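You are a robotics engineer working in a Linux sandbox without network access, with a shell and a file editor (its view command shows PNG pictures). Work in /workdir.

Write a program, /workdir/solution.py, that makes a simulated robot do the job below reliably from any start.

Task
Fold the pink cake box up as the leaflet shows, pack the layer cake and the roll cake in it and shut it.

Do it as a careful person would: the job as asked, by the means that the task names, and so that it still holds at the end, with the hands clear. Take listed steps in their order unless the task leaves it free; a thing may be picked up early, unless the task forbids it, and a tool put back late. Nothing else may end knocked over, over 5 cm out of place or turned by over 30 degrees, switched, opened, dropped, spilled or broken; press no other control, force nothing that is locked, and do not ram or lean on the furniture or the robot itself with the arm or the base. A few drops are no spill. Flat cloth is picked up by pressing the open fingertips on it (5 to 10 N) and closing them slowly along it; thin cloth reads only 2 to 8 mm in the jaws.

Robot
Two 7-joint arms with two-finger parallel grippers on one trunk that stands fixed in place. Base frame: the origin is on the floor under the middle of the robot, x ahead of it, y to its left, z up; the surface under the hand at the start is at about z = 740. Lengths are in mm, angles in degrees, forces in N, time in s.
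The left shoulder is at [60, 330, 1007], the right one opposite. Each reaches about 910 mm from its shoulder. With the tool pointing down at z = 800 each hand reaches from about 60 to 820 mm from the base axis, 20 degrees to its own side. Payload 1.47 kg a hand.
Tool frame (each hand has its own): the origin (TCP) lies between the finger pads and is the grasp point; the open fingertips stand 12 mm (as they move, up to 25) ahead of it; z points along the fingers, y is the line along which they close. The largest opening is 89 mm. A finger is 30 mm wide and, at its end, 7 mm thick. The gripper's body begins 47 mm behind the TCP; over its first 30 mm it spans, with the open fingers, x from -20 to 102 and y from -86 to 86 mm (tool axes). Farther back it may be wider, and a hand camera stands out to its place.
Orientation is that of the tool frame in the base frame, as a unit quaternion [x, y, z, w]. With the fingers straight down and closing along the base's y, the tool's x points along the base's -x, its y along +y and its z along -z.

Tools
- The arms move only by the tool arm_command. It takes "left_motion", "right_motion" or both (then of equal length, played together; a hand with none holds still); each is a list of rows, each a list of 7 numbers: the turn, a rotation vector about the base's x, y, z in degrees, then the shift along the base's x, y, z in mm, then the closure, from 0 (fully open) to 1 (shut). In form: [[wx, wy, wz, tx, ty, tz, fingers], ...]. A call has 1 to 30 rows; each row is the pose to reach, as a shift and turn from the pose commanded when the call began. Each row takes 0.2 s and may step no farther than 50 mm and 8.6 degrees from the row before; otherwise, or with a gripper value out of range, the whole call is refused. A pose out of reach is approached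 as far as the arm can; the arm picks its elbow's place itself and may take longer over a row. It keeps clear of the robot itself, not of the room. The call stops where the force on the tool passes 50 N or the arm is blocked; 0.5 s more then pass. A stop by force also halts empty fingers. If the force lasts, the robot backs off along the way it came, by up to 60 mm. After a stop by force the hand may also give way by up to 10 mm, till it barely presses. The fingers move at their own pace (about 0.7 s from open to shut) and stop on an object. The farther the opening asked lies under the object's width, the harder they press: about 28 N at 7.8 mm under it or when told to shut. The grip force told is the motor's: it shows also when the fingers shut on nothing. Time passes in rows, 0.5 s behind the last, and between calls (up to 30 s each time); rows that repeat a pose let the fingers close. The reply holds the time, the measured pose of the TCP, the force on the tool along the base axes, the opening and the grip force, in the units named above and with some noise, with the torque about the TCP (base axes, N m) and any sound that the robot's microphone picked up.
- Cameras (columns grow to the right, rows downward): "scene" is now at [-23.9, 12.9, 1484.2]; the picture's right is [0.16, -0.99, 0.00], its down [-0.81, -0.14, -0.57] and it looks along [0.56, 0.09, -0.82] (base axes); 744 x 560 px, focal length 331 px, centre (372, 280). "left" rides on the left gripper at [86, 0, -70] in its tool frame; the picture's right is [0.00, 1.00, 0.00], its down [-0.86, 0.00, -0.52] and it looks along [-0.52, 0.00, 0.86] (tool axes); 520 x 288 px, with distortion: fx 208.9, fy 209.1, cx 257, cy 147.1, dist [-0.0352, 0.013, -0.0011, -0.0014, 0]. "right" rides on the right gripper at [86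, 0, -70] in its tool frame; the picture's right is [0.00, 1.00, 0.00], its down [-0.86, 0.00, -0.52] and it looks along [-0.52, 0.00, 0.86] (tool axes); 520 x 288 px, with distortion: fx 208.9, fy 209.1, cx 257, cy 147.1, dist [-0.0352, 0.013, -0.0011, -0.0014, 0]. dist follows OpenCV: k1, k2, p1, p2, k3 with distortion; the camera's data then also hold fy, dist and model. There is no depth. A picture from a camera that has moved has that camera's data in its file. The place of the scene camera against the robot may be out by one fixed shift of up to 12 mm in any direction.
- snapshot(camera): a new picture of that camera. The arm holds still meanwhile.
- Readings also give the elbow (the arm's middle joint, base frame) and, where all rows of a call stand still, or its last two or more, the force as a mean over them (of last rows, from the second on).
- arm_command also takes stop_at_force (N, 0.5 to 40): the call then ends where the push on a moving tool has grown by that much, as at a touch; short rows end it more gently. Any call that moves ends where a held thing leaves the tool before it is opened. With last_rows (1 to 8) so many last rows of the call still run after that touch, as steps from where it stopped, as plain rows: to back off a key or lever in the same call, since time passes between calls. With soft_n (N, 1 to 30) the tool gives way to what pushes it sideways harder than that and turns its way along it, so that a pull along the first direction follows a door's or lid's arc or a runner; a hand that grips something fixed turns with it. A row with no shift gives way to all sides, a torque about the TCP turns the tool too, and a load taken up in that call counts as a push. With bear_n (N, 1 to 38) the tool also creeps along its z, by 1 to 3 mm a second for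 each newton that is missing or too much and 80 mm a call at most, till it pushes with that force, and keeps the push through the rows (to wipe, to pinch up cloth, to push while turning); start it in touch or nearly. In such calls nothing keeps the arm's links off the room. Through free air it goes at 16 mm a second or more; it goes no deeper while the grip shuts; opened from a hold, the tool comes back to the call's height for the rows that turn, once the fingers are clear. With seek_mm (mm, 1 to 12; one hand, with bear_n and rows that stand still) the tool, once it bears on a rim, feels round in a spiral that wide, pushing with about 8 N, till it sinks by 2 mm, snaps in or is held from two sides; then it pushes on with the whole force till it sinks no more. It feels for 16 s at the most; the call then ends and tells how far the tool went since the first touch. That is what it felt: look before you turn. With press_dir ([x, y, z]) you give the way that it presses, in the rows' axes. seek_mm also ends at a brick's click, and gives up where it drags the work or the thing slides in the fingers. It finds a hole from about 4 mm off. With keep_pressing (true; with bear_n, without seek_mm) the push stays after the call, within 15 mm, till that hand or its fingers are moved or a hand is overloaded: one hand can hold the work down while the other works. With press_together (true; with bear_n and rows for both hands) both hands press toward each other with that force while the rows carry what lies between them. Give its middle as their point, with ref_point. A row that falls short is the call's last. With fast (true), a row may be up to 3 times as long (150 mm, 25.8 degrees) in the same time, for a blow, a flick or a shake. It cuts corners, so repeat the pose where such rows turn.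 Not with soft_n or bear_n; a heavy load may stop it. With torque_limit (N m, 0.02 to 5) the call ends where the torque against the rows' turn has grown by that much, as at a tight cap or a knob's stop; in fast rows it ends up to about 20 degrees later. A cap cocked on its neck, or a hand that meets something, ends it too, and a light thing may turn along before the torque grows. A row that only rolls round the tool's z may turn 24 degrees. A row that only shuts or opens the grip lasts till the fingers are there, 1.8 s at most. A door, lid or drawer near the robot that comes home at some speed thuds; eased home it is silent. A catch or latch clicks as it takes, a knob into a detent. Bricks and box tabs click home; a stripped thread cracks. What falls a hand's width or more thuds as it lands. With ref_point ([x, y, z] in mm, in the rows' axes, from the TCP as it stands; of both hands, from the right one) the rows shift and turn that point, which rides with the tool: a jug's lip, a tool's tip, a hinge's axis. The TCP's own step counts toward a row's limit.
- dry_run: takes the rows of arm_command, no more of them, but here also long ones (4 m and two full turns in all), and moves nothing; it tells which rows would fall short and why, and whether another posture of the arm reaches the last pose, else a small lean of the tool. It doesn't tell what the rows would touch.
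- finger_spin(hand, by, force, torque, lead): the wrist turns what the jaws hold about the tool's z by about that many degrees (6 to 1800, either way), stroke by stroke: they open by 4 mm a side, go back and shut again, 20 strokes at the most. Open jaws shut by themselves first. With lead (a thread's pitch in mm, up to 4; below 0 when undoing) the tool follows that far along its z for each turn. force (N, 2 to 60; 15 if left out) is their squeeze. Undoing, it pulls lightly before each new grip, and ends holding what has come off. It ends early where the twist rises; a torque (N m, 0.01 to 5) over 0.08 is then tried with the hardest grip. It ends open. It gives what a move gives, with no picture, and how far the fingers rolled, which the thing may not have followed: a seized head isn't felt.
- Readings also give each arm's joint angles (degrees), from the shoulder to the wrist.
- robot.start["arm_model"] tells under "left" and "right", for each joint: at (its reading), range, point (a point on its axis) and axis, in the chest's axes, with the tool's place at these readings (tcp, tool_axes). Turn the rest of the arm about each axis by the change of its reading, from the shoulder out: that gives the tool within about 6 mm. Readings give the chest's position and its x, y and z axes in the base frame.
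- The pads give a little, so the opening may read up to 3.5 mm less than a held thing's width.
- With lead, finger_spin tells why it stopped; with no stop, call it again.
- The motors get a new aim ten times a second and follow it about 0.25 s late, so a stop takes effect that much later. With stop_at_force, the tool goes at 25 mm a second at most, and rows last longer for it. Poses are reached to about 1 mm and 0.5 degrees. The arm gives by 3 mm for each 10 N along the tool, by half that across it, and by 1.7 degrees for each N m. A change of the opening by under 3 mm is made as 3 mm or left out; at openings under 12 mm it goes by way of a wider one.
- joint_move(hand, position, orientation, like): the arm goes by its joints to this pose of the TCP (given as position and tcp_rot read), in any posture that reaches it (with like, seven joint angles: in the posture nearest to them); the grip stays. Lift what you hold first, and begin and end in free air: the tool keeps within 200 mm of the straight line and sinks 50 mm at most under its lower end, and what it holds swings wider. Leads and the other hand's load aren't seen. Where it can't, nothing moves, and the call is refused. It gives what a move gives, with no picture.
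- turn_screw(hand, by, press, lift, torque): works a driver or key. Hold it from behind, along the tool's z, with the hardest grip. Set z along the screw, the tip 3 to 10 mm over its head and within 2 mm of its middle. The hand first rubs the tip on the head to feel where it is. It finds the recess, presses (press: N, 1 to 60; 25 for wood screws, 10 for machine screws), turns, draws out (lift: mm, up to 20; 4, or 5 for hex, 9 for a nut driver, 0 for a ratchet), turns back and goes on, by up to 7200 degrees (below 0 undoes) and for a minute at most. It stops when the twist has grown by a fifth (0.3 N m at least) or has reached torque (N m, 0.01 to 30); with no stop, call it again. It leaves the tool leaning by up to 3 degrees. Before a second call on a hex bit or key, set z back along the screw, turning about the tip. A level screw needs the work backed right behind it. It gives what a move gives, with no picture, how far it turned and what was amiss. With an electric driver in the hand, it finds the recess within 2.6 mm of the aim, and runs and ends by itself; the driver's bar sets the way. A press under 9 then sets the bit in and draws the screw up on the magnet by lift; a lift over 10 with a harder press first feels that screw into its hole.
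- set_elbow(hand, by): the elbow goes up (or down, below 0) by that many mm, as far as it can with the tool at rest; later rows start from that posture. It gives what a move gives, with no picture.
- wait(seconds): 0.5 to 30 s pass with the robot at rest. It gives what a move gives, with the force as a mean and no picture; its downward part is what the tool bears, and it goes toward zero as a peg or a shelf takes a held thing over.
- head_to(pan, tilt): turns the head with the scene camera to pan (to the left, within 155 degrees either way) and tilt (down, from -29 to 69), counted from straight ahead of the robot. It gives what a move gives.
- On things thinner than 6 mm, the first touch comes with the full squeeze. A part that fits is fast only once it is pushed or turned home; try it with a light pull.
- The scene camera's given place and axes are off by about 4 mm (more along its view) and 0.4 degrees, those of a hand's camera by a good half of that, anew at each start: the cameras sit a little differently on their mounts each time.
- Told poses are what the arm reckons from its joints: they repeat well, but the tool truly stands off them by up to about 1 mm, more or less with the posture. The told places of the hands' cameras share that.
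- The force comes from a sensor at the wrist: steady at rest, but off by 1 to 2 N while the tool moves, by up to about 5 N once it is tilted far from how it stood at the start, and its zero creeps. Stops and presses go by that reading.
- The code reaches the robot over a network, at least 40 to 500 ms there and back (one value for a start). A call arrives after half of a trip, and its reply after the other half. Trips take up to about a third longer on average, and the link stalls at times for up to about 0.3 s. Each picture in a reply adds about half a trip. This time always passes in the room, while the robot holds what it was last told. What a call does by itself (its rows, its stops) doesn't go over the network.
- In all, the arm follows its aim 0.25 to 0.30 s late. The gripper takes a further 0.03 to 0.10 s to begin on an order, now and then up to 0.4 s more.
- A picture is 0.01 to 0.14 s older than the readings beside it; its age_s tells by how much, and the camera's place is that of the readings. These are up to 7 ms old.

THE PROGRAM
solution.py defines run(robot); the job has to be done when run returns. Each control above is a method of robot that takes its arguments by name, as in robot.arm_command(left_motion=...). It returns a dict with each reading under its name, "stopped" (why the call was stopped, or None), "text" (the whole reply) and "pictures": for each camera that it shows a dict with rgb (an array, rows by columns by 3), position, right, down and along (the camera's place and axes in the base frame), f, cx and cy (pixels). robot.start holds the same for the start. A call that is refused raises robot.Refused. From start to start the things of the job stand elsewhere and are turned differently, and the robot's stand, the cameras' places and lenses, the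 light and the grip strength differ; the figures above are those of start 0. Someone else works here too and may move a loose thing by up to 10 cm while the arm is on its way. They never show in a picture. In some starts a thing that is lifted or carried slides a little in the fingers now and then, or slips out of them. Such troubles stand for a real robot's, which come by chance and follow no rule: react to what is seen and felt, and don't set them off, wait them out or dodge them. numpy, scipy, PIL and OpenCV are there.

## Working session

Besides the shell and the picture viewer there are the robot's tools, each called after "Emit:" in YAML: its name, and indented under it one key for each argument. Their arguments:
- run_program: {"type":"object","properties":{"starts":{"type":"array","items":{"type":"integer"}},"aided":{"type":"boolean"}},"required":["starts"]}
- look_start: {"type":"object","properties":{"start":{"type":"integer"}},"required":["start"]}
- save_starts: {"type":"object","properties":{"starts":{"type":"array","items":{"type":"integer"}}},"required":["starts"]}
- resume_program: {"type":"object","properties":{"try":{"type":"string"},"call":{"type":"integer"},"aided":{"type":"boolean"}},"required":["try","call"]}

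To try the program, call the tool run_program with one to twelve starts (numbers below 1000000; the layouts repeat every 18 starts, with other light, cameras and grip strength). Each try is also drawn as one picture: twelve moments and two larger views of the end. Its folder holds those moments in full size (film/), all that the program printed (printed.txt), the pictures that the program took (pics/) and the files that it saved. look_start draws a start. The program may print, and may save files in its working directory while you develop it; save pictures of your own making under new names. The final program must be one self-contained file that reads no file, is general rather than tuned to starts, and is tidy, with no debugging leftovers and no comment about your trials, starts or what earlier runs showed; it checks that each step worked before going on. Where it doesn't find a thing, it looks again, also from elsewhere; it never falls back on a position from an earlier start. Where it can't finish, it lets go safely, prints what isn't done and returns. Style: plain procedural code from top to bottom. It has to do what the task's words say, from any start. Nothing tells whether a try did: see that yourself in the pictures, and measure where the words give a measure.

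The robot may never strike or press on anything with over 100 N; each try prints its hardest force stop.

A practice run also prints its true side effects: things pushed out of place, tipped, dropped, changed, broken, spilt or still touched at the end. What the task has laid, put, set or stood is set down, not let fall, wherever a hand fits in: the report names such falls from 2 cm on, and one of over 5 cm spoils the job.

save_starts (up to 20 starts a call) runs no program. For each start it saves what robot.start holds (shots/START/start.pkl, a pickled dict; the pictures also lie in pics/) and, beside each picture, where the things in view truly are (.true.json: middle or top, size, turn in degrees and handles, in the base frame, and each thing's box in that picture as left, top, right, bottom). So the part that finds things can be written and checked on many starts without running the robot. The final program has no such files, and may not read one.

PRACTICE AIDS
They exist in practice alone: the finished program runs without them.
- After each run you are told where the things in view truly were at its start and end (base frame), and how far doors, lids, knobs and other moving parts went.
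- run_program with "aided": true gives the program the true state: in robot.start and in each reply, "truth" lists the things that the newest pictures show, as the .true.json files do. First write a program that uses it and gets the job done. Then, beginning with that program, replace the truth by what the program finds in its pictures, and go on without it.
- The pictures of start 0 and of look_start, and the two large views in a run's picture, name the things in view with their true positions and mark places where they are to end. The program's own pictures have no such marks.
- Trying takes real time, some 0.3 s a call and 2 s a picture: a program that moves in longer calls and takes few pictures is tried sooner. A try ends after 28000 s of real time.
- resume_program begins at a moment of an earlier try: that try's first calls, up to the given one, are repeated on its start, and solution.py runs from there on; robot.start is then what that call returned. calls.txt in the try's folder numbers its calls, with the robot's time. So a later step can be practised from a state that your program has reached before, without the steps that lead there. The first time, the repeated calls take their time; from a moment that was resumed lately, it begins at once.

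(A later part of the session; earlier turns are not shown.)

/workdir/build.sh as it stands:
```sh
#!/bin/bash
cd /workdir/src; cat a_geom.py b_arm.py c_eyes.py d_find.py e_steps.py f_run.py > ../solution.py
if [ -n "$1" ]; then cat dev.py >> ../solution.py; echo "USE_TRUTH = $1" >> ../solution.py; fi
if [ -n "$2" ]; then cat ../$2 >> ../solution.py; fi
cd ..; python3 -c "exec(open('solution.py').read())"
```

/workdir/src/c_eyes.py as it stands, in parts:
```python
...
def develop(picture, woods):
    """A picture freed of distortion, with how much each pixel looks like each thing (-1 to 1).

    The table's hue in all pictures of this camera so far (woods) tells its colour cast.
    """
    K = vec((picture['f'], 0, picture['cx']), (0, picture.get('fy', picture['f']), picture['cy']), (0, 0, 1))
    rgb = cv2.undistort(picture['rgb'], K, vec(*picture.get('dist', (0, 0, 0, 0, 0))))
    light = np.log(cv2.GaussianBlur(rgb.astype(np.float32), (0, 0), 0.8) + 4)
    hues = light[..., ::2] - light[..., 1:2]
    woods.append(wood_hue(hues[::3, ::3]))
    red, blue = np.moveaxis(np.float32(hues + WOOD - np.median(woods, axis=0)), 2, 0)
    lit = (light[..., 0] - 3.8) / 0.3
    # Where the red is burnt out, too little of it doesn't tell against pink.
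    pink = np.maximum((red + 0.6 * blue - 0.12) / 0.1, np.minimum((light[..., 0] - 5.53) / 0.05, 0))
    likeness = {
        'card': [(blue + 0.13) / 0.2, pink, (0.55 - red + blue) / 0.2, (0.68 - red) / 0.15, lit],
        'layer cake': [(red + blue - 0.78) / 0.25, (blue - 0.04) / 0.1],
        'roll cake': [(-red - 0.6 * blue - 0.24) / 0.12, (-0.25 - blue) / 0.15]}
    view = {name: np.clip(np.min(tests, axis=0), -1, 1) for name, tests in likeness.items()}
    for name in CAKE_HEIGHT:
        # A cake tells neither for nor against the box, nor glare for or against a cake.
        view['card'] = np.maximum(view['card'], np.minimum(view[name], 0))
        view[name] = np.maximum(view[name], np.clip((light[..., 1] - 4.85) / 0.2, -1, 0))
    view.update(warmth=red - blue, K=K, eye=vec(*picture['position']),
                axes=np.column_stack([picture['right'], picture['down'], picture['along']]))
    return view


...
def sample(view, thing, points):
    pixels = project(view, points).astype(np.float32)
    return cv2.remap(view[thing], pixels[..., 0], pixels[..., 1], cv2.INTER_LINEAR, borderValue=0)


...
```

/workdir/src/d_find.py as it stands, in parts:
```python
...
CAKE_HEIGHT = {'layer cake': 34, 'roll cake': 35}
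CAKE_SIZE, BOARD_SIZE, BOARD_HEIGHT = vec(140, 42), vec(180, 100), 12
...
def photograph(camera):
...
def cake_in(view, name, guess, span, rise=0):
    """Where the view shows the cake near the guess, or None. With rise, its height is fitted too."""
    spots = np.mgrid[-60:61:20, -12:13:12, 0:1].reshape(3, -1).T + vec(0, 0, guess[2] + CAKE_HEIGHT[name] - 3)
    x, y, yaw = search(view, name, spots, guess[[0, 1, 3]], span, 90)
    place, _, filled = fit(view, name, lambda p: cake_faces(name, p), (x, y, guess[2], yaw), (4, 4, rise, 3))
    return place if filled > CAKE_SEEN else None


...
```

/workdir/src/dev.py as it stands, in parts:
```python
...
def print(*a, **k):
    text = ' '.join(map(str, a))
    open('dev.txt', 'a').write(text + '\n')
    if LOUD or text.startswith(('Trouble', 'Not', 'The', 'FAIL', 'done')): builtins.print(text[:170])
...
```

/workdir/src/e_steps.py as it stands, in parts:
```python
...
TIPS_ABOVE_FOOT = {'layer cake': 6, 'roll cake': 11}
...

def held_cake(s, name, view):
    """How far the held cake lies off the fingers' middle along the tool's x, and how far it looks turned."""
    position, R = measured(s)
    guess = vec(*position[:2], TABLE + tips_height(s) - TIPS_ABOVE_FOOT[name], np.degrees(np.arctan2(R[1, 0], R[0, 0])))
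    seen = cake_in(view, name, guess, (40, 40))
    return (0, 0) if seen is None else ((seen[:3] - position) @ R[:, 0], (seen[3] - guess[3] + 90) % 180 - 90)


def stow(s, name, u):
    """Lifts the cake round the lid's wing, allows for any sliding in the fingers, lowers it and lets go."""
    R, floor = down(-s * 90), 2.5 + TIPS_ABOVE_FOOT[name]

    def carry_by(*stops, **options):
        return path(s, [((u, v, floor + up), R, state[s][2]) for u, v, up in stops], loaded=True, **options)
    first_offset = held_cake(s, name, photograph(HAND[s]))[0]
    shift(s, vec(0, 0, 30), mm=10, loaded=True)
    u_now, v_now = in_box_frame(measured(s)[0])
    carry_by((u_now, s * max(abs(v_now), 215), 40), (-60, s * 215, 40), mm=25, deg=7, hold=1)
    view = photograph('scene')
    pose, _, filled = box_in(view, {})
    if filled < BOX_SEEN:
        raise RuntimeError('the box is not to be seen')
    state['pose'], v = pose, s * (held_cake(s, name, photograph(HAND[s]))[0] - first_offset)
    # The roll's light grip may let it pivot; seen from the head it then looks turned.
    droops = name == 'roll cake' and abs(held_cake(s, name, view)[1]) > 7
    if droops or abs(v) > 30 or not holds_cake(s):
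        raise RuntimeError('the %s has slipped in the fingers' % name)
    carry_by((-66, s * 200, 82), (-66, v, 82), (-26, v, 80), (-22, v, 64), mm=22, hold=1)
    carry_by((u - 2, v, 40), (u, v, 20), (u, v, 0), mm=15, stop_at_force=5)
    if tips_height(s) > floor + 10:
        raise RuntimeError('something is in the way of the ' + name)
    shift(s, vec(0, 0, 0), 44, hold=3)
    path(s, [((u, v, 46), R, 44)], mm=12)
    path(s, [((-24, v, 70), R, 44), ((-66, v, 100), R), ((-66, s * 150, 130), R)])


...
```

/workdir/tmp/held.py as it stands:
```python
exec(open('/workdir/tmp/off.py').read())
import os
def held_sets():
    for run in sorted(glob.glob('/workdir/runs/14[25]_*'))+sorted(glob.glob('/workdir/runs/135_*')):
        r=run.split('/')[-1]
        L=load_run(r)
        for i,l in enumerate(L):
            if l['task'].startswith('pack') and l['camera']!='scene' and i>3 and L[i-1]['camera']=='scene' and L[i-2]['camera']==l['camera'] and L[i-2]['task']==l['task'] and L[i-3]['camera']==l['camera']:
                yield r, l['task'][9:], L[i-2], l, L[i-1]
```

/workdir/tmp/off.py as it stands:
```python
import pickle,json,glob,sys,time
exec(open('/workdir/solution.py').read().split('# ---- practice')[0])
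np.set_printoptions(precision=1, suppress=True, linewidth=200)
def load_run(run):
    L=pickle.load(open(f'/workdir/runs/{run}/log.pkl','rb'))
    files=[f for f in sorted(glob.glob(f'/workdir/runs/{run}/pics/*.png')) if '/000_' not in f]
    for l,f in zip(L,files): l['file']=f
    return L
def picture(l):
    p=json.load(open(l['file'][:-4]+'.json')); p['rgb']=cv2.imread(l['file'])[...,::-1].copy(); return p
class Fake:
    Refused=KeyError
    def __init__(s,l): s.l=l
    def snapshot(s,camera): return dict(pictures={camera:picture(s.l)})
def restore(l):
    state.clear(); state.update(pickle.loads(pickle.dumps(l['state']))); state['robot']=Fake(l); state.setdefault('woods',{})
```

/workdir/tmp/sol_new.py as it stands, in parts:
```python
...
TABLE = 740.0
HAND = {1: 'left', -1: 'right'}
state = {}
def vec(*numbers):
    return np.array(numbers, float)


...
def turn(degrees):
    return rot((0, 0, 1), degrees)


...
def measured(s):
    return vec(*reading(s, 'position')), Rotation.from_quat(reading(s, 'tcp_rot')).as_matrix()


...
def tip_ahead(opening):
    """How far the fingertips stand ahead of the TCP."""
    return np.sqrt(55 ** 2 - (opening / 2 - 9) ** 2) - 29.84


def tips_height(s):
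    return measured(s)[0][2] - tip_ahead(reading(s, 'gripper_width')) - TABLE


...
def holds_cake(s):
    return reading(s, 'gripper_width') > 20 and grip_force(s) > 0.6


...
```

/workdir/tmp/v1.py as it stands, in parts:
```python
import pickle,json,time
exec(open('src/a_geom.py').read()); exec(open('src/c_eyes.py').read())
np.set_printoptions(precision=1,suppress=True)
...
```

View /workdir/tmp/m_l.png

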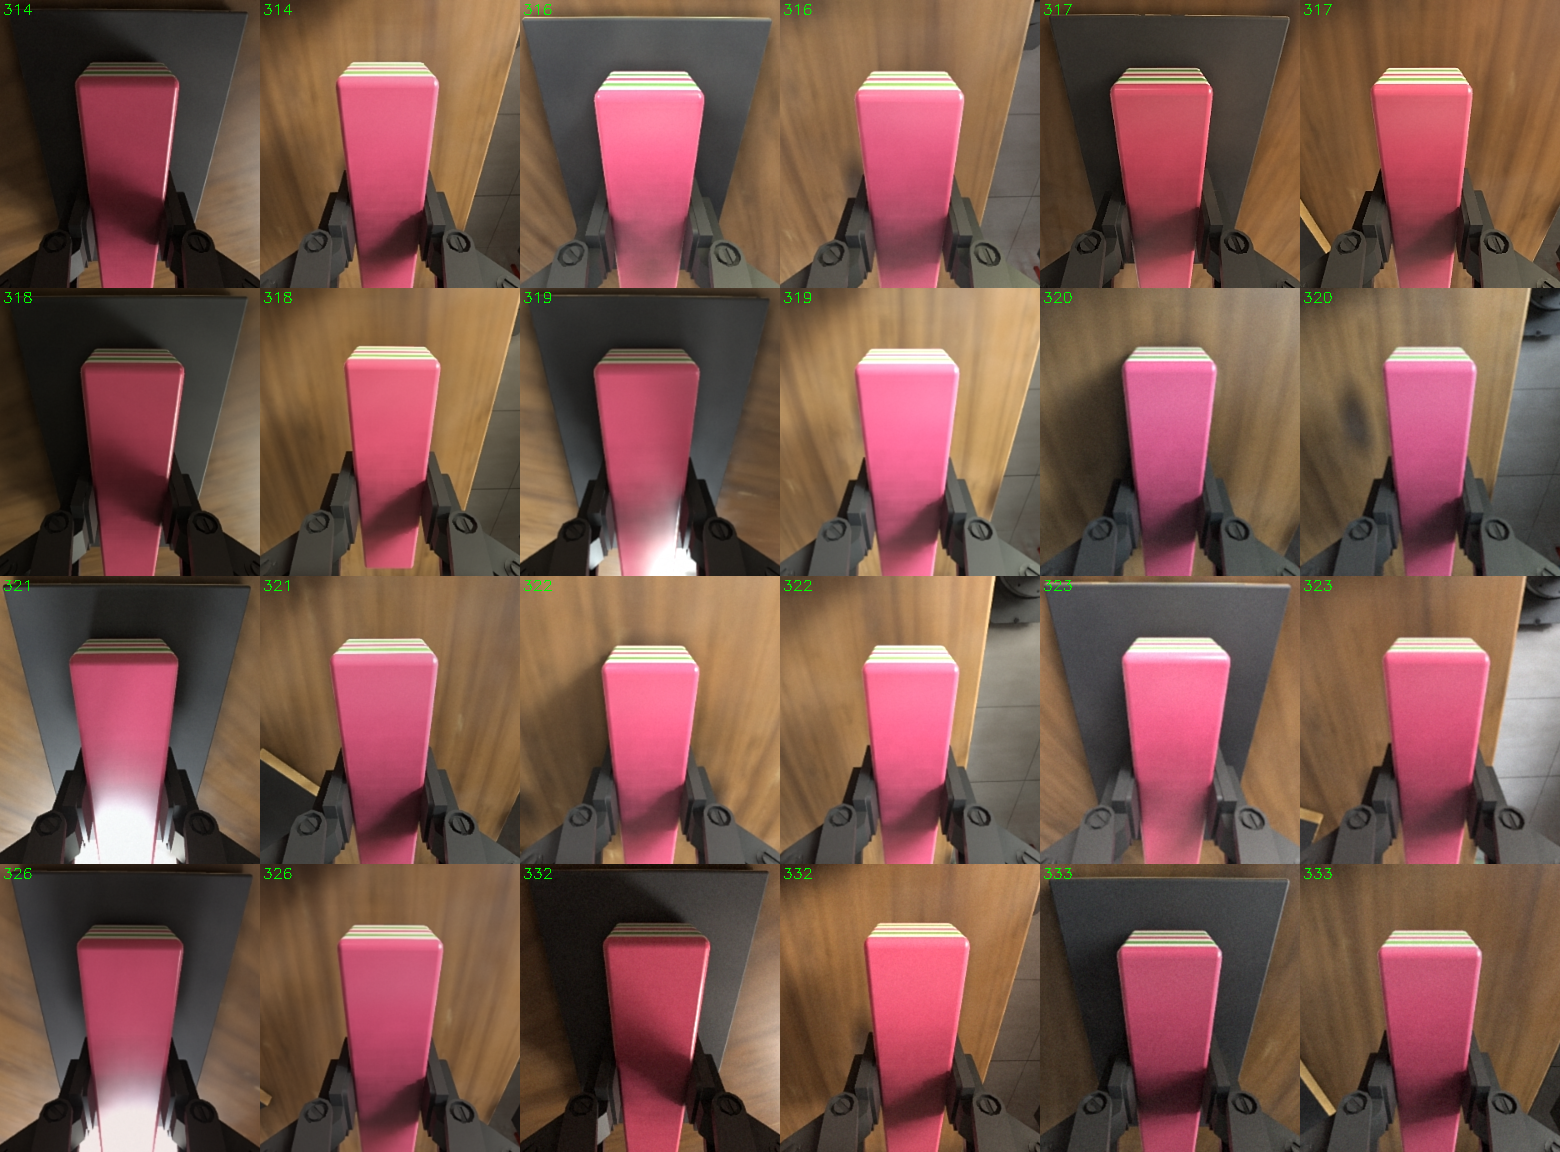

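View /workdir/tmp/m_r.png

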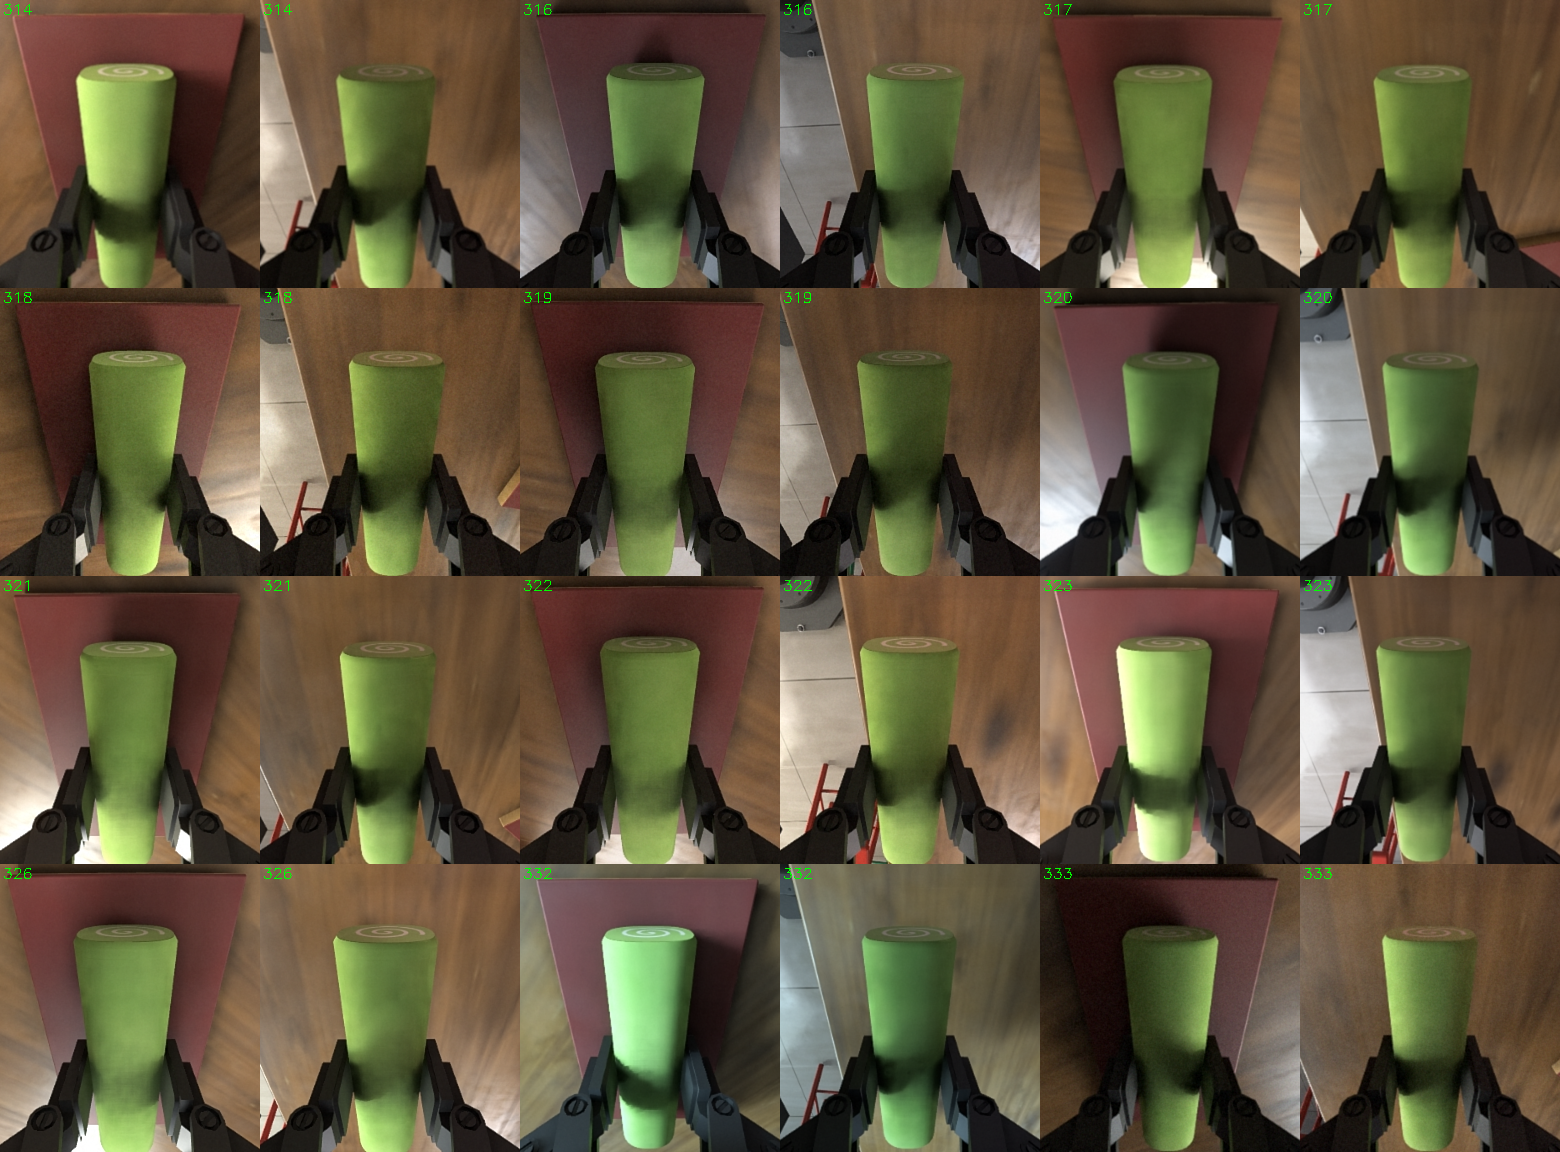

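```bash
cd /workdir; python3 - <<'E'
import re
p='src/c_eyes.py'; t=open(p).read()
t=t.replace("view.update(warmth=red - blue, K=K,","view.update(warmth=red - blue, rosiness=red + blue, K=K,")
open(p,'w').write(t)
E
./build.sh False
cat > tmp/h2.py <<'E'
exec(open('/workdir/tmp/held.py').read())
def cake_end(view,name,position,R,z):
    xs=np.arange(30,115,0.5)
    points=position+np.stack(np.broadcast_arrays(xs[:,None],np.arange(-8,9,2),z),-1)@R.T
    prof=sample(view,'rosiness',points).mean(1)*(1 if name=='layer cake' else -1)
    steps=np.convolve(prof,np.r_[-np.ones(12),np.ones(12)]/12,'valid')
    i=steps.argmax(); o=np.where(np.abs(np.arange(len(steps))-i)>20,steps,-9).max()
    return xs[i]+5.75-70,steps[i],o
for name in ('layer cake','roll cake'):
  for r,n,a,b,sc in held_sets():
    if n!=name: continue
    out=[]
    for l in (a,b):
        restore(l); s=1 if l['camera']=='left' else -1
        view=develop(picture(l),list(state['woods'].get(l['camera'],[])))
        position,R,_=state[s]
        z={'layer cake':-4,'roll cake':33}[name]
        e=cake_end(view,name,position,R,z)
        T=l['true'][name]; tr=(T[:2]-position[:2])@R[:2,0]
        out.append('est %5.1f true %5.1f err %5.1f step %.2f/%.2f zfoot %.1f'%(e[0],tr,e[0]-tr,e[1],e[2],position[2]-T[2]))
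    print(r[-12:],name[0],' | '.join(out))
E
python3 tmp/h2.py
```

```text
142_start217 l est   1.2 true   0.1 err   1.2 step 1.07/0.04 zfoot 29.2 | est   0.8 true  -0.5 err   1.2 step 1.05/0.10 zfoot 29.2
142_start220 l est   0.8 true   1.0 err  -0.3 step 1.16/0.02 zfoot 29.2 | est   2.2 true   0.9 err   1.3 step 1.10/0.10 zfoot 29.2
142_start221 l est   1.2 true  -1.0 err   2.2 step 1.06/0.03 zfoot 29.2 | est   0.8 true  -1.1 err   1.9 step 1.00/0.09 zfoot 30.2
142_start226 l est  -3.2 true  -1.2 err  -2.0 step 1.02/0.08 zfoot 29.2 | est  -3.2 true  -1.6 err  -1.7 step 0.99/0.08 zfoot 29.2
142_start232 l est   1.2 true   1.3 err  -0.1 step 1.06/0.02 zfoot 29.2 | est   1.2 true   1.9 err  -0.7 step 0.97/0.06 zfoot 30.2
142_start233 l est  -2.8 true  -6.0 err   3.3 step 0.93/0.11 zfoot 29.2 | est  -2.8 true  -6.1 err   3.4 step 1.05/0.06 zfoot 31.2
142_start235 l est   1.2 true  -0.7 err   1.9 step 1.07/0.03 zfoot 29.2 | est   0.8 true  -1.1 err   1.9 step 0.79/0.16 zfoot 30.2
142_start238 l est   1.2 true   0.3 err   0.9 step 1.10/0.03 zfoot 29.2 | est   0.2 true  -0.7 err   0.9 step 1.10/0.09 zfoot 31.2
142_start239 l est   0.2 true  -0.8 err   1.1 step 1.01/0.05 zfoot 29.2 | est  -0.2 true  -0.4 err   0.2 step 0.80/0.13 zfoot 30.2
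142_start244 l est  -0.2 true  -2.7 err   2.5 step 1.05/0.10 zfoot 29.2 | est  -0.2 true  -3.4 err   3.2 step 1.06/0.09 zfoot 30.2
142_start250 l est   2.8 true   2.6 err   0.1 step 1.04/0.04 zfoot 29.2 | est   2.8 true   3.2 err  -0.5 step 0.99/0.12 zfoot 30.2
142_start251 l est  -2.8 true  -3.0 err   0.3 step 0.97/0.10 zfoot 29.2 | est  -2.8 true  -2.3 err  -0.4 step 1.03/0.07 zfoot 31.2
145_start314 l est   1.2 true   3.1 err  -1.9 step 1.15/0.05 zfoot 29.2 | est   0.8 true   1.1 err  -0.3 step 1.03/0.07 zfoot 30.2
145_start316 l est  -2.8 true  -2.7 err  -0.0 step 0.87/0.15 zfoot 29.2 | est  -3.8 true  -2.7 err  -1.1 step 0.93/0.11 zfoot 30.2
145_start317 l est  -0.8 true  -3.4 err   2.6 step 1.10/0.10 zfoot 29.2 | est  -1.2 true  -3.8 err   2.5 step 1.03/0.14 zfoot 30.2
145_start318 l est   1.8 true  -2.2 err   3.9 step 1.13/0.05 zfoot 29.2 | est   2.2 true  -2.4 err   4.7 step 1.06/0.07 zfoot 36.2
145_start319 l est   1.2 true   1.2 err   0.0 step 1.07/0.02 zfoot 29.2 | est   1.2 true   0.3 err   0.9 step 0.84/0.09 zfoot 30.2
145_start320 l est   2.8 true   1.8 err   1.0 step 1.09/0.09 zfoot 29.2 | est   2.2 true   0.2 err   2.0 step 1.00/0.10 zfoot 29.4
145_start321 l est   0.2 true  -0.7 err   1.0 step 1.12/0.01 zfoot 29.2 | est   0.2 true  -0.5 err   0.8 step 1.02/0.08 zfoot 30.2
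145_start322 l est  -2.2 true  -1.5 err  -0.7 step 1.00/0.10 zfoot 29.2 | est  -2.2 true  -0.8 err  -1.4 step 0.90/0.10 zfoot 29.2
145_start323 l est  -1.8 true  -2.0 err   0.3 step 0.84/0.11 zfoot 29.2 | est  -0.8 true  -3.4 err   2.7 step 1.01/0.09 zfoot 31.2
145_start326 l est   1.2 true   3.3 err  -2.1 step 1.13/0.02 zfoot 29.2 | est   1.2 true   3.2 err  -1.9 step 1.08/0.10 zfoot 30.2
145_start332 l est   1.8 true   0.7 err   1.1 step 1.11/0.03 zfoot 29.2 | est   2.2 true   1.5 err   0.8 step 1.08/0.05 zfoot 30.2
145_start333 l est  -0.8 true  -5.7 err   4.9 step 1.16/0.07 zfoot 29.2 | est  -1.2 true  -4.5 err   3.3 step 1.07/0.09 zfoot 29.2
135_start198 l est   2.8 true   2.4 err   0.3 step 1.04/0.04 zfoot 29.2 | est   2.8 true   3.2 err  -0.4 step 0.86/0.13 zfoot 32.2
135_start200 l est   1.2 true   2.0 err  -0.7 step 1.12/0.01 zfoot 29.2 | est   3.8 true   2.9 err   0.8 step 0.96/0.10 zfoot 30.2
135_start201 l est  -1.2 true  -2.2 err   0.9 step 1.03/0.09 zfoot 29.2 | est  -0.2 true  -2.5 err   2.3 step 1.01/0.13 zfoot 35.2
135_start204 l est   2.8 true   6.9 err  -4.1 step 1.05/0.03 zfoot 29.2 | est   2.8 true   6.5 err  -3.8 step 0.97/0.12 zfoot 30.2
135_start205 l est   1.8 true  -0.9 err   2.6 step 1.07/0.05 zfoot 29.2 | est   1.8 true  -1.2 err   2.9 step 1.03/0.10 zfoot 30.2
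135_start206 l est   2.2 true   2.4 err  -0.2 step 1.08/0.03 zfoot 29.2 | est   2.2 true   2.6 err  -0.3 step 0.94/0.12 zfoot 31.2
135_start207 l est  -1.2 true  -1.4 err   0.1 step 0.97/0.09 zfoot 29.2 | est  -1.8 true  -2.4 err   0.7 step 1.06/0.11 zfoot 29.2
135_start209 l est   0.2 true  -0.5 err   0.8 step 1.02/0.06 zfoot 29.2 | est   0.2 true  -0.6 err   0.8 step 0.88/0.13 zfoot 30.2
135_start210 l est   2.8 true   4.6 err  -1.8 step 1.06/0.03 zfoot 29.2 | est   3.8 true   5.5 err  -1.8 step 1.02/0.07 zfoot 30.2
135_start211 l est   1.2 true   1.4 err  -0.2 step 1.11/0.03 zfoot 29.2 | est  -0.2 true   0.8 err  -1.0 step 0.72/0.09 zfoot 30.2
135_start212 l est   1.2 true  -0.6 err   1.9 step 1.01/0.03 zfoot 29.2 | est   1.8 true  -1.3 err   3.0 step 0.97/0.07 zfoot 37.2
135_start213 l est   0.2 true  -0.2 err   0.4 step 1.06/0.04 zfoot 29.2 | est   0.2 true  -0.6 err   0.9 step 0.95/0.13 zfoot 30.2
142_start217 r est  -0.8 true  -0.9 err   0.1 step 0.77/0.22 zfoot 34.2 | est  -7.8 true  -1.7 err  -6.0 step 0.51/0.12 zfoot 34.8
142_start220 r est   0.2 true  -2.4 err   2.6 step 0.82/0.27 zfoot 34.2 | est  -9.8 true  -1.4 err  -8.4 step 0.49/0.14 zfoot 33.8
142_start221 r est  -0.2 true  -1.3 err   1.0 step 0.79/0.19 zfoot 34.2 | est  -6.8 true  -1.8 err  -5.0 step 0.53/0.07 zfoot 34.8
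142_start226 r est   0.2 true   0.9 err  -0.7 step 0.74/0.16 zfoot 34.2 | est  -4.2 true   0.4 err  -4.6 step 0.58/0.12 zfoot 43.8
142_start233 r est   0.2 true   4.0 err  -3.7 step 0.79/0.08 zfoot 34.2 | est  -5.2 true   3.8 err  -9.0 step 0.56/0.09 zfoot 34.8
142_start235 r est   1.2 true   3.3 err  -2.1 step 0.83/0.14 zfoot 34.2 | est  -4.8 true   2.6 err  -7.3 step 0.49/0.11 zfoot 35.9
142_start238 r est  -0.8 true  -0.6 err  -0.2 step 0.82/0.27 zfoot 34.2 | est  -9.2 true  -0.8 err  -8.5 step 0.52/0.11 zfoot 34.8
142_start239 r est  -0.2 true  -0.8 err   0.6 step 0.78/0.21 zfoot 34.2 | est  -7.8 true  -0.6 err  -7.2 step 0.49/0.11 zfoot 35.8
142_start244 r est   0.2 true   0.9 err  -0.7 step 0.73/0.24 zfoot 34.2 | est  -7.2 true   0.8 err  -8.1 step 0.53/0.11 zfoot 34.8
142_start250 r est  -0.2 true   1.5 err  -1.8 step 0.77/0.09 zfoot 34.2 | est   0.8 true  -0.6 err   1.3 step 0.57/0.07 zfoot 78.8
142_start250 r est  -4.2 true   2.9 err  -7.1 step 0.48/0.09 zfoot 34.2 | est  -4.8 true   2.4 err  -7.2 step 0.51/0.09 zfoot 34.8
142_start251 r est  -0.2 true   1.6 err  -1.9 step 0.78/0.07 zfoot 35.2 | est  -6.8 true   1.2 err  -8.0 step 0.64/0.06 zfoot 34.8
145_start314 r est  -1.8 true  -5.3 err   3.5 step 0.81/0.18 zfoot 34.2 | est  -9.8 true  -5.6 err  -4.2 step 0.50/0.14 zfoot 35.8
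145_start316 r est  -0.8 true   0.2 err  -0.9 step 0.82/0.20 zfoot 34.2 | est  -8.8 true  -1.0 err  -7.8 step 0.53/0.11 zfoot 34.8
145_start317 r est  -0.2 true  -3.3 err   3.1 step 0.71/0.23 zfoot 34.2 | est  -9.8 true  -4.1 err  -5.7 step 0.44/0.14 zfoot 34.8
145_start318 r est  -0.2 true  -1.9 err   1.7 step 0.76/0.18 zfoot 34.2 | est  -8.2 true  -3.3 err  -5.0 step 0.57/0.10 zfoot 34.8
145_start319 r est  -0.2 true  -4.6 err   4.3 step 0.76/0.22 zfoot 34.2 | est  -7.2 true  -4.6 err  -2.6 step 0.48/0.11 zfoot 38.8
145_start320 r est   0.8 true  -1.3 err   2.1 step 0.82/0.25 zfoot 34.2 | est  -7.8 true  -1.4 err  -6.4 step 0.53/0.09 zfoot 34.8
145_start321 r est  -0.8 true  -1.6 err   0.8 step 0.73/0.19 zfoot 34.2 | est  -8.2 true  -1.7 err  -6.6 step 0.54/0.13 zfoot 35.8
145_start322 r est  -0.2 true  -1.8 err   1.5 step 0.76/0.15 zfoot 34.2 | est  -6.2 true  -2.0 err  -4.2 step 0.56/0.08 zfoot 35.8
145_start323 r est   1.2 true   1.7 err  -0.5 step 0.72/0.08 zfoot 34.2 | est  -5.8 true   0.9 err  -6.7 step 0.56/0.07 zfoot 35.8
145_start326 r est  -0.8 true   1.7 err  -2.4 step 0.77/0.21 zfoot 34.2 | est  -8.2 true   0.6 err  -8.9 step 0.54/0.13 zfoot 35.8
145_start332 r est  -0.8 true   2.7 err  -3.5 step 0.81/0.12 zfoot 34.2 | est  -8.2 true   2.4 err -10.7 step 0.56/0.18 zfoot 34.8
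145_start333 r est   0.8 true   1.9 err  -1.2 step 0.92/0.17 zfoot 34.2 | est  -7.2 true   2.1 err  -9.3 step 0.63/0.10 zfoot 33.8
135_start198 r est   0.2 true   1.3 err  -1.1 step 0.71/0.18 zfoot 34.2 | est  -7.8 true  -0.1 err  -7.7 step 0.48/0.10 zfoot 35.8
135_start200 r est   0.2 true  -2.9 err   3.1 step 0.82/0.19 zfoot 34.2 | est  -8.2 true  -2.9 err  -5.4 step 0.53/0.14 zfoot 35.8
135_start201 r est  -0.8 true  -2.3 err   1.6 step 0.83/0.25 zfoot 34.2 | est -10.8 true  -2.4 err  -8.3 step 0.50/0.12 zfoot 34.8
135_start204 r est  -0.8 true  -3.3 err   2.6 step 0.75/0.25 zfoot 34.2 | est  -8.8 true  -3.1 err  -5.6 step 0.46/0.13 zfoot 34.8
135_start205 r est  -0.2 true  -4.3 err   4.1 step 0.79/0.21 zfoot 34.2 | est  -8.2 true  -4.1 err  -4.2 step 0.52/0.10 zfoot 34.8
135_start206 r est  -0.2 true  -0.6 err   0.3 step 0.84/0.13 zfoot 34.2 | est  -7.8 true  -0.6 err  -7.2 step 0.51/0.09 zfoot 34.8
135_start207 r est   0.2 true  -1.4 err   1.6 step 0.81/0.22 zfoot 34.2 | est -10.2 true  -2.2 err  -8.0 step 0.48/0.11 zfoot 34.8
135_start209 r est  -1.2 true  -3.1 err   1.8 step 0.77/0.24 zfoot 34.2 | est -10.8 true  -3.3 err  -7.5 step 0.47/0.15 zfoot 34.8
135_start210 r est   0.8 true  -0.4 err   1.1 step 0.82/0.24 zfoot 34.2 | est  -9.8 true  -1.3 err  -8.5 step 0.58/0.10 zfoot 35.0
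135_start211 r est   0.2 true  -0.0 err   0.3 step 0.77/0.12 zfoot 34.2 | est  -0.8 true  -3.7 err   2.9 step 0.65/0.07 zfoot 78.8
135_start211 r est  -5.2 true  -0.5 err  -4.7 step 0.46/0.07 zfoot 34.2 | est  -5.8 true  -0.2 err  -5.6 step 0.56/0.08 zfoot 34.8
135_start212 r est   0.2 true   0.4 err  -0.1 step 0.83/0.17 zfoot 34.2 | est  -6.2 true   0.5 err  -6.7 step 0.44/0.09 zfoot 35.8
135_start213 r est  -0.2 true   1.0 err  -1.2 step 0.73/0.13 zfoot 34.2 | est  -7.8 true   0.5 err  -8.3 step 0.54/0.14 zfoot 34.8
```

```bash
cd /workdir; python3 - <<'E'
p='src/e_steps.py'; t=open(p).read()
a=t.index("def held_cake(s, name, view):"); b=t.index("def stow(s, name, u):")
t=t[:a]+'''def offset_in_hand(s, name):
    """How far the held cake lies off the fingers' middle along the tool's x, told by the end under the hand's camera."""
    view, (position, R) = photograph(HAND[s]), measured(s)
    xs, top = np.arange(30, 115, 0.5), tip_ahead(state[s][2]) + TIPS_ABOVE_FOOT[name] - CAKE_HEIGHT[name]
    points = position + np.stack(np.broadcast_arrays(xs[:, None], np.arange(-8, 9, 2), top), -1) @ R.T
    colour = sample(view, 'rosiness', points).mean(1) * (1 if name == 'layer cake' else -1)
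    steps = np.convolve(colour, np.repeat((-1, 1), 12) / 12, 'valid')
    return xs[12 + steps.argmax()] - CAKE_SIZE[0] / 2 if steps.max() > 0.25 else np.inf


def droops(s, name, view):
    """Whether the cake has pivoted between the fingers; seen from the head it then looks turned."""
    position, R = measured(s)
    guess = vec(*position[:2], TABLE + tips_height(s) - TIPS_ABOVE_FOOT[name], np.degrees(np.arctan2(R[1, 0], R[0, 0])))
    seen = cake_in(view, name, guess, (40, 40))
    return seen is not None and abs((seen[3] - guess[3] + 90) % 180 - 90) > 7


'''+t[b:]
t=t.replace("    first_offset = held_cake(s, name, photograph(HAND[s]))[0]\n","")
t=t.replace("""    state['pose'], v = pose, s * (held_cake(s, name, photograph(HAND[s]))[0] - first_offset)
    # The roll's light grip may let it pivot; seen from the head it then looks turned.
    droops = name == 'roll cake' and abs(held_cake(s, name, view)[1]) > 7
    if droops or abs(v) > 30 or not holds_cake(s):
""","""    state['pose'], v = pose, s * offset_in_hand(s, name)
    if abs(v) > 30 or (name == 'roll cake' and droops(s, name, view)) or not holds_cake(s):
""")
open(p,'w').write(t)
E
./build.sh False
cat > tmp/h3.py <<'E'
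exec(open('/workdir/tmp/held.py').read())
E={}
for r,name,a,b,sc in held_sets():
    l=b; restore(l); s=1 if l['camera']=='left' else -1
    position,R,o=state[s]
    state['reading']={HAND[s]+'_position':position,HAND[s]+'_tcp_rot':Rotation.from_matrix(R).as_quat(),HAND[s]+'_gripper_width':o}
    e=offset_in_hand(s,name); T=l['true'][name]; tr=(T[:2]-position[:2])@R[:2,0]
    E.setdefault(name,[]).append((e,e-tr))
for n,e in E.items():
    e=np.array(e); print(n,e[:,0],e[:,1],e[:,1].mean(),e[:,1].std())
E
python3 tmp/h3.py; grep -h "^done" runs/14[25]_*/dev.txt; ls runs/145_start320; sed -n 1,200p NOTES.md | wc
```

```text
layer cake [ 0.5  2.   0.5 -3.   1.  -2.5  0.5  0.5  0.   0.   3.  -3.   0.5 -4.  -1.   2.5  1.   2.   0.5 -2.5 -0.5  1.   2.5 -1.   2.5  4.   0.   2.5  2.   2.5 -1.5  0.   4.  -0.5  1.5  0. ] [ 1.   1.1  1.6 -1.4 -0.9  3.6  1.6  1.2  0.4  3.4 -0.2 -0.7 -0.6 -1.3  2.8  4.9  0.7  1.8  1.  -1.7  2.9 -2.2  1.   3.5 -0.7  1.1  2.5 -4.   3.2 -0.1  0.9  0.6 -1.5 -1.3  2.8  0.6] 0.7708820387746527 1.9102909560012142
roll cake [ 0.5 -1.   1.5  2.   1.   1.5 -0.5  0.5  1.   5.5  2.   0.  -1.5 -0.5 -1.   0.   1.   0.5 -0.5  1.5  1.5  0.  -0.5  0.   0.5  0.  -2.   0.   0.5  0.  -2.  -1.5 -1.5  4.5  1.5  1.5  0. ] [ 2.2  0.4  3.3  1.6 -2.8 -1.1  0.3  1.1  0.2  6.1 -0.4 -1.2  4.1  0.5  3.1  3.3  5.6  1.9  1.2  3.5  0.6 -0.6 -2.9 -2.1  0.6  2.9  0.4  3.1  4.6  0.6  0.2  1.8 -0.2  8.2  1.7  1.  -0.5] 1.4030479172082875 2.3660486885377665
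done layer [38.   0.7  1. ] roll  [-20.    1.7   1. ]
done layer [40.  -0.6  0. ] roll  [-17.1   3.4   1. ]
done layer [39.8  3.8 -1. ] roll  [-24.4   4.3  -2. ]
done layer [41.  3.  0.] roll  [-19.   1.   0.]
done layer [42.  0.  0.] roll  [ -63. -218.    0.]
done layer [31.8 11.6  0. ] roll  [-29.2  10.5   1. ]
done layer [36.9  2.3  0. ] roll  [-29.2   4.   -1. ]
done layer [39.  -0.3 -1. ] roll  [-21.1   3.6  -1. ]
done layer [33. -1. -2.] roll  [-26.   2.   0.]
done layer [35.3  5.2  2. ] roll  [-21.7   6.1   1. ]
done layer [36.   1.9 -1. ] roll  [-28.4   6.5  -1. ]
done layer [31.6  6.2  1. ] roll  [-28.5   6.   -1. ]
done layer [37.  -1.4 -1. ] roll  [-24.   -0.4   0. ]
done layer [36.  -0.7 -1. ] roll  [-27.2   4.1  -1. ]
done layer [39.8  9.7  0. ] roll  [-22.   -0.4   1. ]
done layer [39.9  3.7  0. ] roll  [-22.    0.6   0. ]
done layer [36.5 14.3  0. ] roll  [-21.9  -3.8   0. ]
done layer [41.9  3.5  3. ] roll  [-19.1   1.3   1. ]
done layer [36.   0.3 -1. ] roll  [-22.2   4.2   1. ]
done layer [40.8  7.4 -3. ] roll  [-21.2   5.3  -3. ]
done layer [40.7 10.4  0. ] roll  [-19.3   7.3   0. ]
done layer [32. -2.  1.] roll  [-29.   3.   0.]
done layer [41. -5.  0.] roll  [-20.   1.   1.]
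done layer [41.1  4.3  0. ] roll  [-20.9   4.4   1. ]
calls.txt
dev.txt
film
film.png
log.pkl
pics
printed.txt
solution.py
     68    1644    9453
```

```bash
cd /workdir; cat > tmp/h4.py <<'E'
exec(open('/workdir/tmp/off.py').read())
for run in sorted(glob.glob('/workdir/runs/14[25]_*'))+sorted(glob.glob('/workdir/runs/135_*')):
    r=run.split('/')[-1]; L=load_run(r); out=''
    for i,l in enumerate(L):
        if l['task'].startswith('pack') and l['camera']!='scene' and i>3 and L[i-1]['camera']=='scene' and L[i-2]['camera']==l['camera'] and L[i-2]['task']==l['task'] and L[i-3]['camera']==l['camera']:
            name=l['task'][9:]; n=L[i+1]
            B=lambda T,k:(T[k][:2]-T['pose'][:2])@turn(T['pose'][2])[:2,:2]
            out+=' | %s before %s at %s put %s'%(name[0],l['state']['pose']-l['true']['pose'],n['state']['pose']-l['true']['pose'],B(n['true'],name))
            if name[0]=='l':
                k=[x for x in L if x['task'].startswith('push the layer')]
                if k: out+=' pushed %s'%B(k[-1]['true'],name)
    print(r[-3:],out)
E
python3 tmp/h4.py
```

```text
217  | l before [-0.2  0.1  0.6] at [-0.2  0.1  0.6] put [-10.   -1.2] pushed [40.  -1.3] | r before [-1.1  0.1  0.4] at [-0.9  0.1  0.5] put [-20.    0.7]
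220  | l before [ 0.5 -0.7  0.4] at [ 0.4 -0.7  0.4] put [-10.   -0.3] pushed [42.1 -1.5] | r before [-0.4 -0.4  0.4] at [-0.2 -0.4  0.5] put [-20.1   2.3]
221  | l before [-3.   2.4 -0.4] at [-3.2  2.4 -0.5] put [-14.1   2.8] pushed [42.   2.7] | r before [-2.2  1.8 -0.8] at [-2.2  1.8 -0.8] put [-22.    2.6]
226  | l before [-2.9 -0.4  0.1] at [-3.2 -0.4  0. ] put [-13.    2.2] pushed [40.   2.3] | r before [-2.7 -0.4  0. ] at [-3.1 -0.4  0.1] put [-22.    0.4]
232  | l before [-3.2 -0.7 -0.8] at [-3.2 -0.7 -0.4] put [-14.1  -3.5] pushed [42.  0.]
233  | l before [-4.6 -0.6 -0.5] at [-4.6 -0.6 -0.5] put [-14.1   7.8] pushed [35.9  5.6] | r before [-5.2 -1.  -0.1] at [-5.1 -0.8 -0.4] put [-23.1   5.6]
235  | l before [-4.1 -1.   0.1] at [-3.8 -1.   0. ] put [-14.  -3.] pushed [42.   0.5] | r before [-4.9 -1.5  0.2] at [-4.7 -1.5  0.1] put [-24.1   1.2]
238  | l before [-1.4  1.7  0.4] at [-1.6  1.7  0.2] put [-11.    0.8] pushed [39.  -0.3] | r before [-2.   1.5 -0.2] at [-1.8  1.9 -0.1] put [-21.1   3.6]
239  | l before [-3.5 -0.8 -0.3] at [-3.5 -0.8 -0.3] put [-14.   0.] pushed [39. -2.] | r before [-3.5 -0.8 -0.3] at [-4.2 -0.8 -0.1] put [-23.   0.]
244  | l before [-2.4 -0.1  0.9] at [-2.8 -0.3  1. ] put [-13.9   3.5] pushed [36.2  4.7] | r before [-2.6  0.9  0.9] at [-2.4  0.9  0.8] put [-20.8   5.7]
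250  | l before [-4.5  4.1 -0.1] at [-4.4  4.1 -0.1] put [-15.1   1.5] pushed [42.   1.2] | r before [-4.7  4.8 -0.3] at [-4.7  4.8 -0.4] put [ -66.2 -208.7] | r before [-4.7  4.  -0.1] at [-4.4  4.8 -0.3] put [-24.3   5.7]
251  | l before [-4.2  0.9 -0.9] at [-3.9  1.5 -0.6] put [-13.2   4.5] pushed [35.6  6.5] | r before [-4.9  1.2 -0.7] at [-4.7  1.2 -0.6] put [-24.5   6.3]
314  | l before [-1.2 -0.9  0.1] at [-1.6 -0.5 -0.2] put [-11.   -2.2] pushed [42.1 -3.3] | r before [-2.1 -0.9 -0.3] at [-2.1 -0.9 -0.3] put [-22.   -1.4]
316  | l before [-4.4 -0.6  0.1] at [-4.4 -0.6  0.1] put [-14.9  -4.3] pushed [42.  -0.5] | r before [-3.2 -0.1 -0.7] at [-3.2  0.1 -0.7] put [-24.1   3.2]
317  | l before [-0.5  2.6  0.3] at [-0.5  2.6  0.3] put [-10.   6.] pushed [41.9  8.7] | r before [-2.1  2.1  0.1] at [-1.7  2.2  0.3] put [-22.    0.6]
318  | l before [-2.8  0.4 -0.2] at [-2.8  0.2 -0.4] put [-12.    1.8] pushed [41.   2.7] | r before [-4.2  0.9 -1.2] at [-4.2  0.9 -0.3] put [-23.    0.6]
319  | l before [-0.9 -0.4 -0.7] at [-0.9 -0.4 -0.7] put [-11.2  10.8] pushed [41.6 13.5] | r before [-1.7  0.2 -1. ] at [-1.4  0.  -0.4] put [-20.9  -2.7]
320  | l before [ 1.1 -0.4  0.3] at [0.9 0.3 0.4] put [-9.   0.7] pushed [40.9  3.4] | r before [ 0.9 -0.1  0.7] at [ 0.9 -0.2  0.7] put [-19.1   1.3]
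321  | l before [-2.7  0.3  0.9] at [-2.1  0.1  0.6] put [-13.   -1.5] pushed [42.  -0.5] | r before [-2.1 -0.1  0.4] at [-2.1  0.3  0.5] put [-21.1   3.3]
322  | l before [-1.4  2.2  0. ] at [-2.3  2.2  0. ] put [-12.1   2.6] pushed [40.9  3.4] | r before [-1.7  1.7 -0.1] at [-1.9  1.9 -0.2] put [-21.   -0.7]
323  | l before [ 0.3  2.9 -0.6] at [ 0.   2.9 -0.5] put [-10.2   9.8] pushed [40.7  9.4] | r before [-0.6  2.6 -0.2] at [-0.6  2.6 -0.3] put [-19.2   6.3]
326  | l before [-2.5  0.3  0.1] at [-2.5  0.3  0.1] put [-12.  -4.] pushed [37. -3.] | r before [-4.8  0.6  0.2] at [-4.9  0.2  0.3] put [-24.   2.]
332  | l before [-1.5 -4.   0.5] at [-2.4 -4.   0.3] put [-13.  -6.] pushed [41.1 -5.3] | r before [-3.6 -3.8  0.6] at [-3.6 -4.4  0.8] put [-23.    0.6]
333  | l before [-4.  -0.8 -0.2] at [-4.  -0.8 -0.2] put [-12.9   3.2] pushed [40.1  4.3] | r before [-3.8 -0.9  0.1] at [-3.8 -0.9  0.1] put [-22.9   4.4]
198  | l before [-1.1  0.5  0.3] at [-1.1  0.5  0.3] put [-12.  -5.] pushed [39.8 -6.4] | r before [-2.   0.  -0.1] at [-1.4  0.  -0.2] put [-21.    1.7]
200  | l before [-2.2  0.7 -0.2] at [-2.   0.9 -0.1] put [-12.  -3.] pushed [39. -1.] | r before [-1.2  0.9  0. ] at [-1.4  0.9 -0.1] put [-20.   1.]
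201  | l before [-2.4 -1.4  0.1] at [-2.8 -1.4  0.3] put [-13.   1.] pushed [42.   0.5] | r before [-2.5 -1.9 -0.1] at [-2.5 -1.9 -0.1] put [-21.   -0.7]
204  | l before [-0.5  0.1 -0.4] at [-0.5  0.2 -0.4] put [-11.  -8.] pushed [ 42. -11.] | r before [-2.  -0.8 -0.8] at [-2.  -0.8 -0.8] put [-22.  -2.]
205  | l before [-0.1  2.5 -0.6] at [ 0.1  1.8 -0.8] put [-10.1   1.5] pushed [41.   0.9] | r before [-0.4  2.4 -0.8] at [-1.2  2.6 -0.9] put [-19.2   2.7]
206  | l before [-2.7 -0.4 -0.2] at [-2.5 -0.1 -0.3] put [-12.8  -4.7] pushed [37.1 -2.7] | r before [-3.1  0.1  0.6] at [-3.2  0.1  0.6] put [-22.2   4.2]
207  | l before [-2.9 -0.8  0.6] at [-2.9 -0.8  0.6] put [-13.   1.] pushed [41.  3.] | r before [-2.8 -0.4  0.3] at [-2.4 -0.4  0.2] put [-22.   4.]
209  | l before [-0.6 -0.6  0.9] at [-0.8 -0.6  0.9] put [-10.1   2.8] pushed [41.9  7.7] | r before [-1.9 -0.2  0.5] at [-1.6 -0.2  0.6] put [-22.   -1.4]
210  | l before [-2.   2.2 -0.4] at [-2.2  2.2 -0.4] put [-13.9  -3.5] pushed [39.2 -4.6] | r before [-2.4  1.6 -0.4] at [-2.4  1.2 -0.4] put [-21.2   6.3]
211  | l before [-0.9 -2.5 -0.2] at [-0.9 -2.5 -0.2] put [-11.   -2.2] pushed [42.  -0.5] | r before [-1.2 -2.1  0.4] at [-1.4 -2.3  0.4] put [ -64.9 -203.4] | r before [-1.4 -2.5  0.4] at [-1.5 -2.5 -0.1] put [-19.9  -2.7]
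212  | l before [-2.2 -2.2  0.1] at [-2.3 -2.2 -0.2] put [-12.   -1.2] pushed [41.  -1.3] | r before [-3.3 -2.  -0.4] at [-3.4 -2.  -0.4] put [-21.    1.6]
213  | l before [-1.1 -1.1 -0.6] at [-1.1 -1.1 -0.6] put [-12.   -1.4] pushed [41.1 -3.6] | r before [-2.5 -1.2 -0.4] at [-2.5 -1.1 -0.4] put [-21.1   2.3]
```

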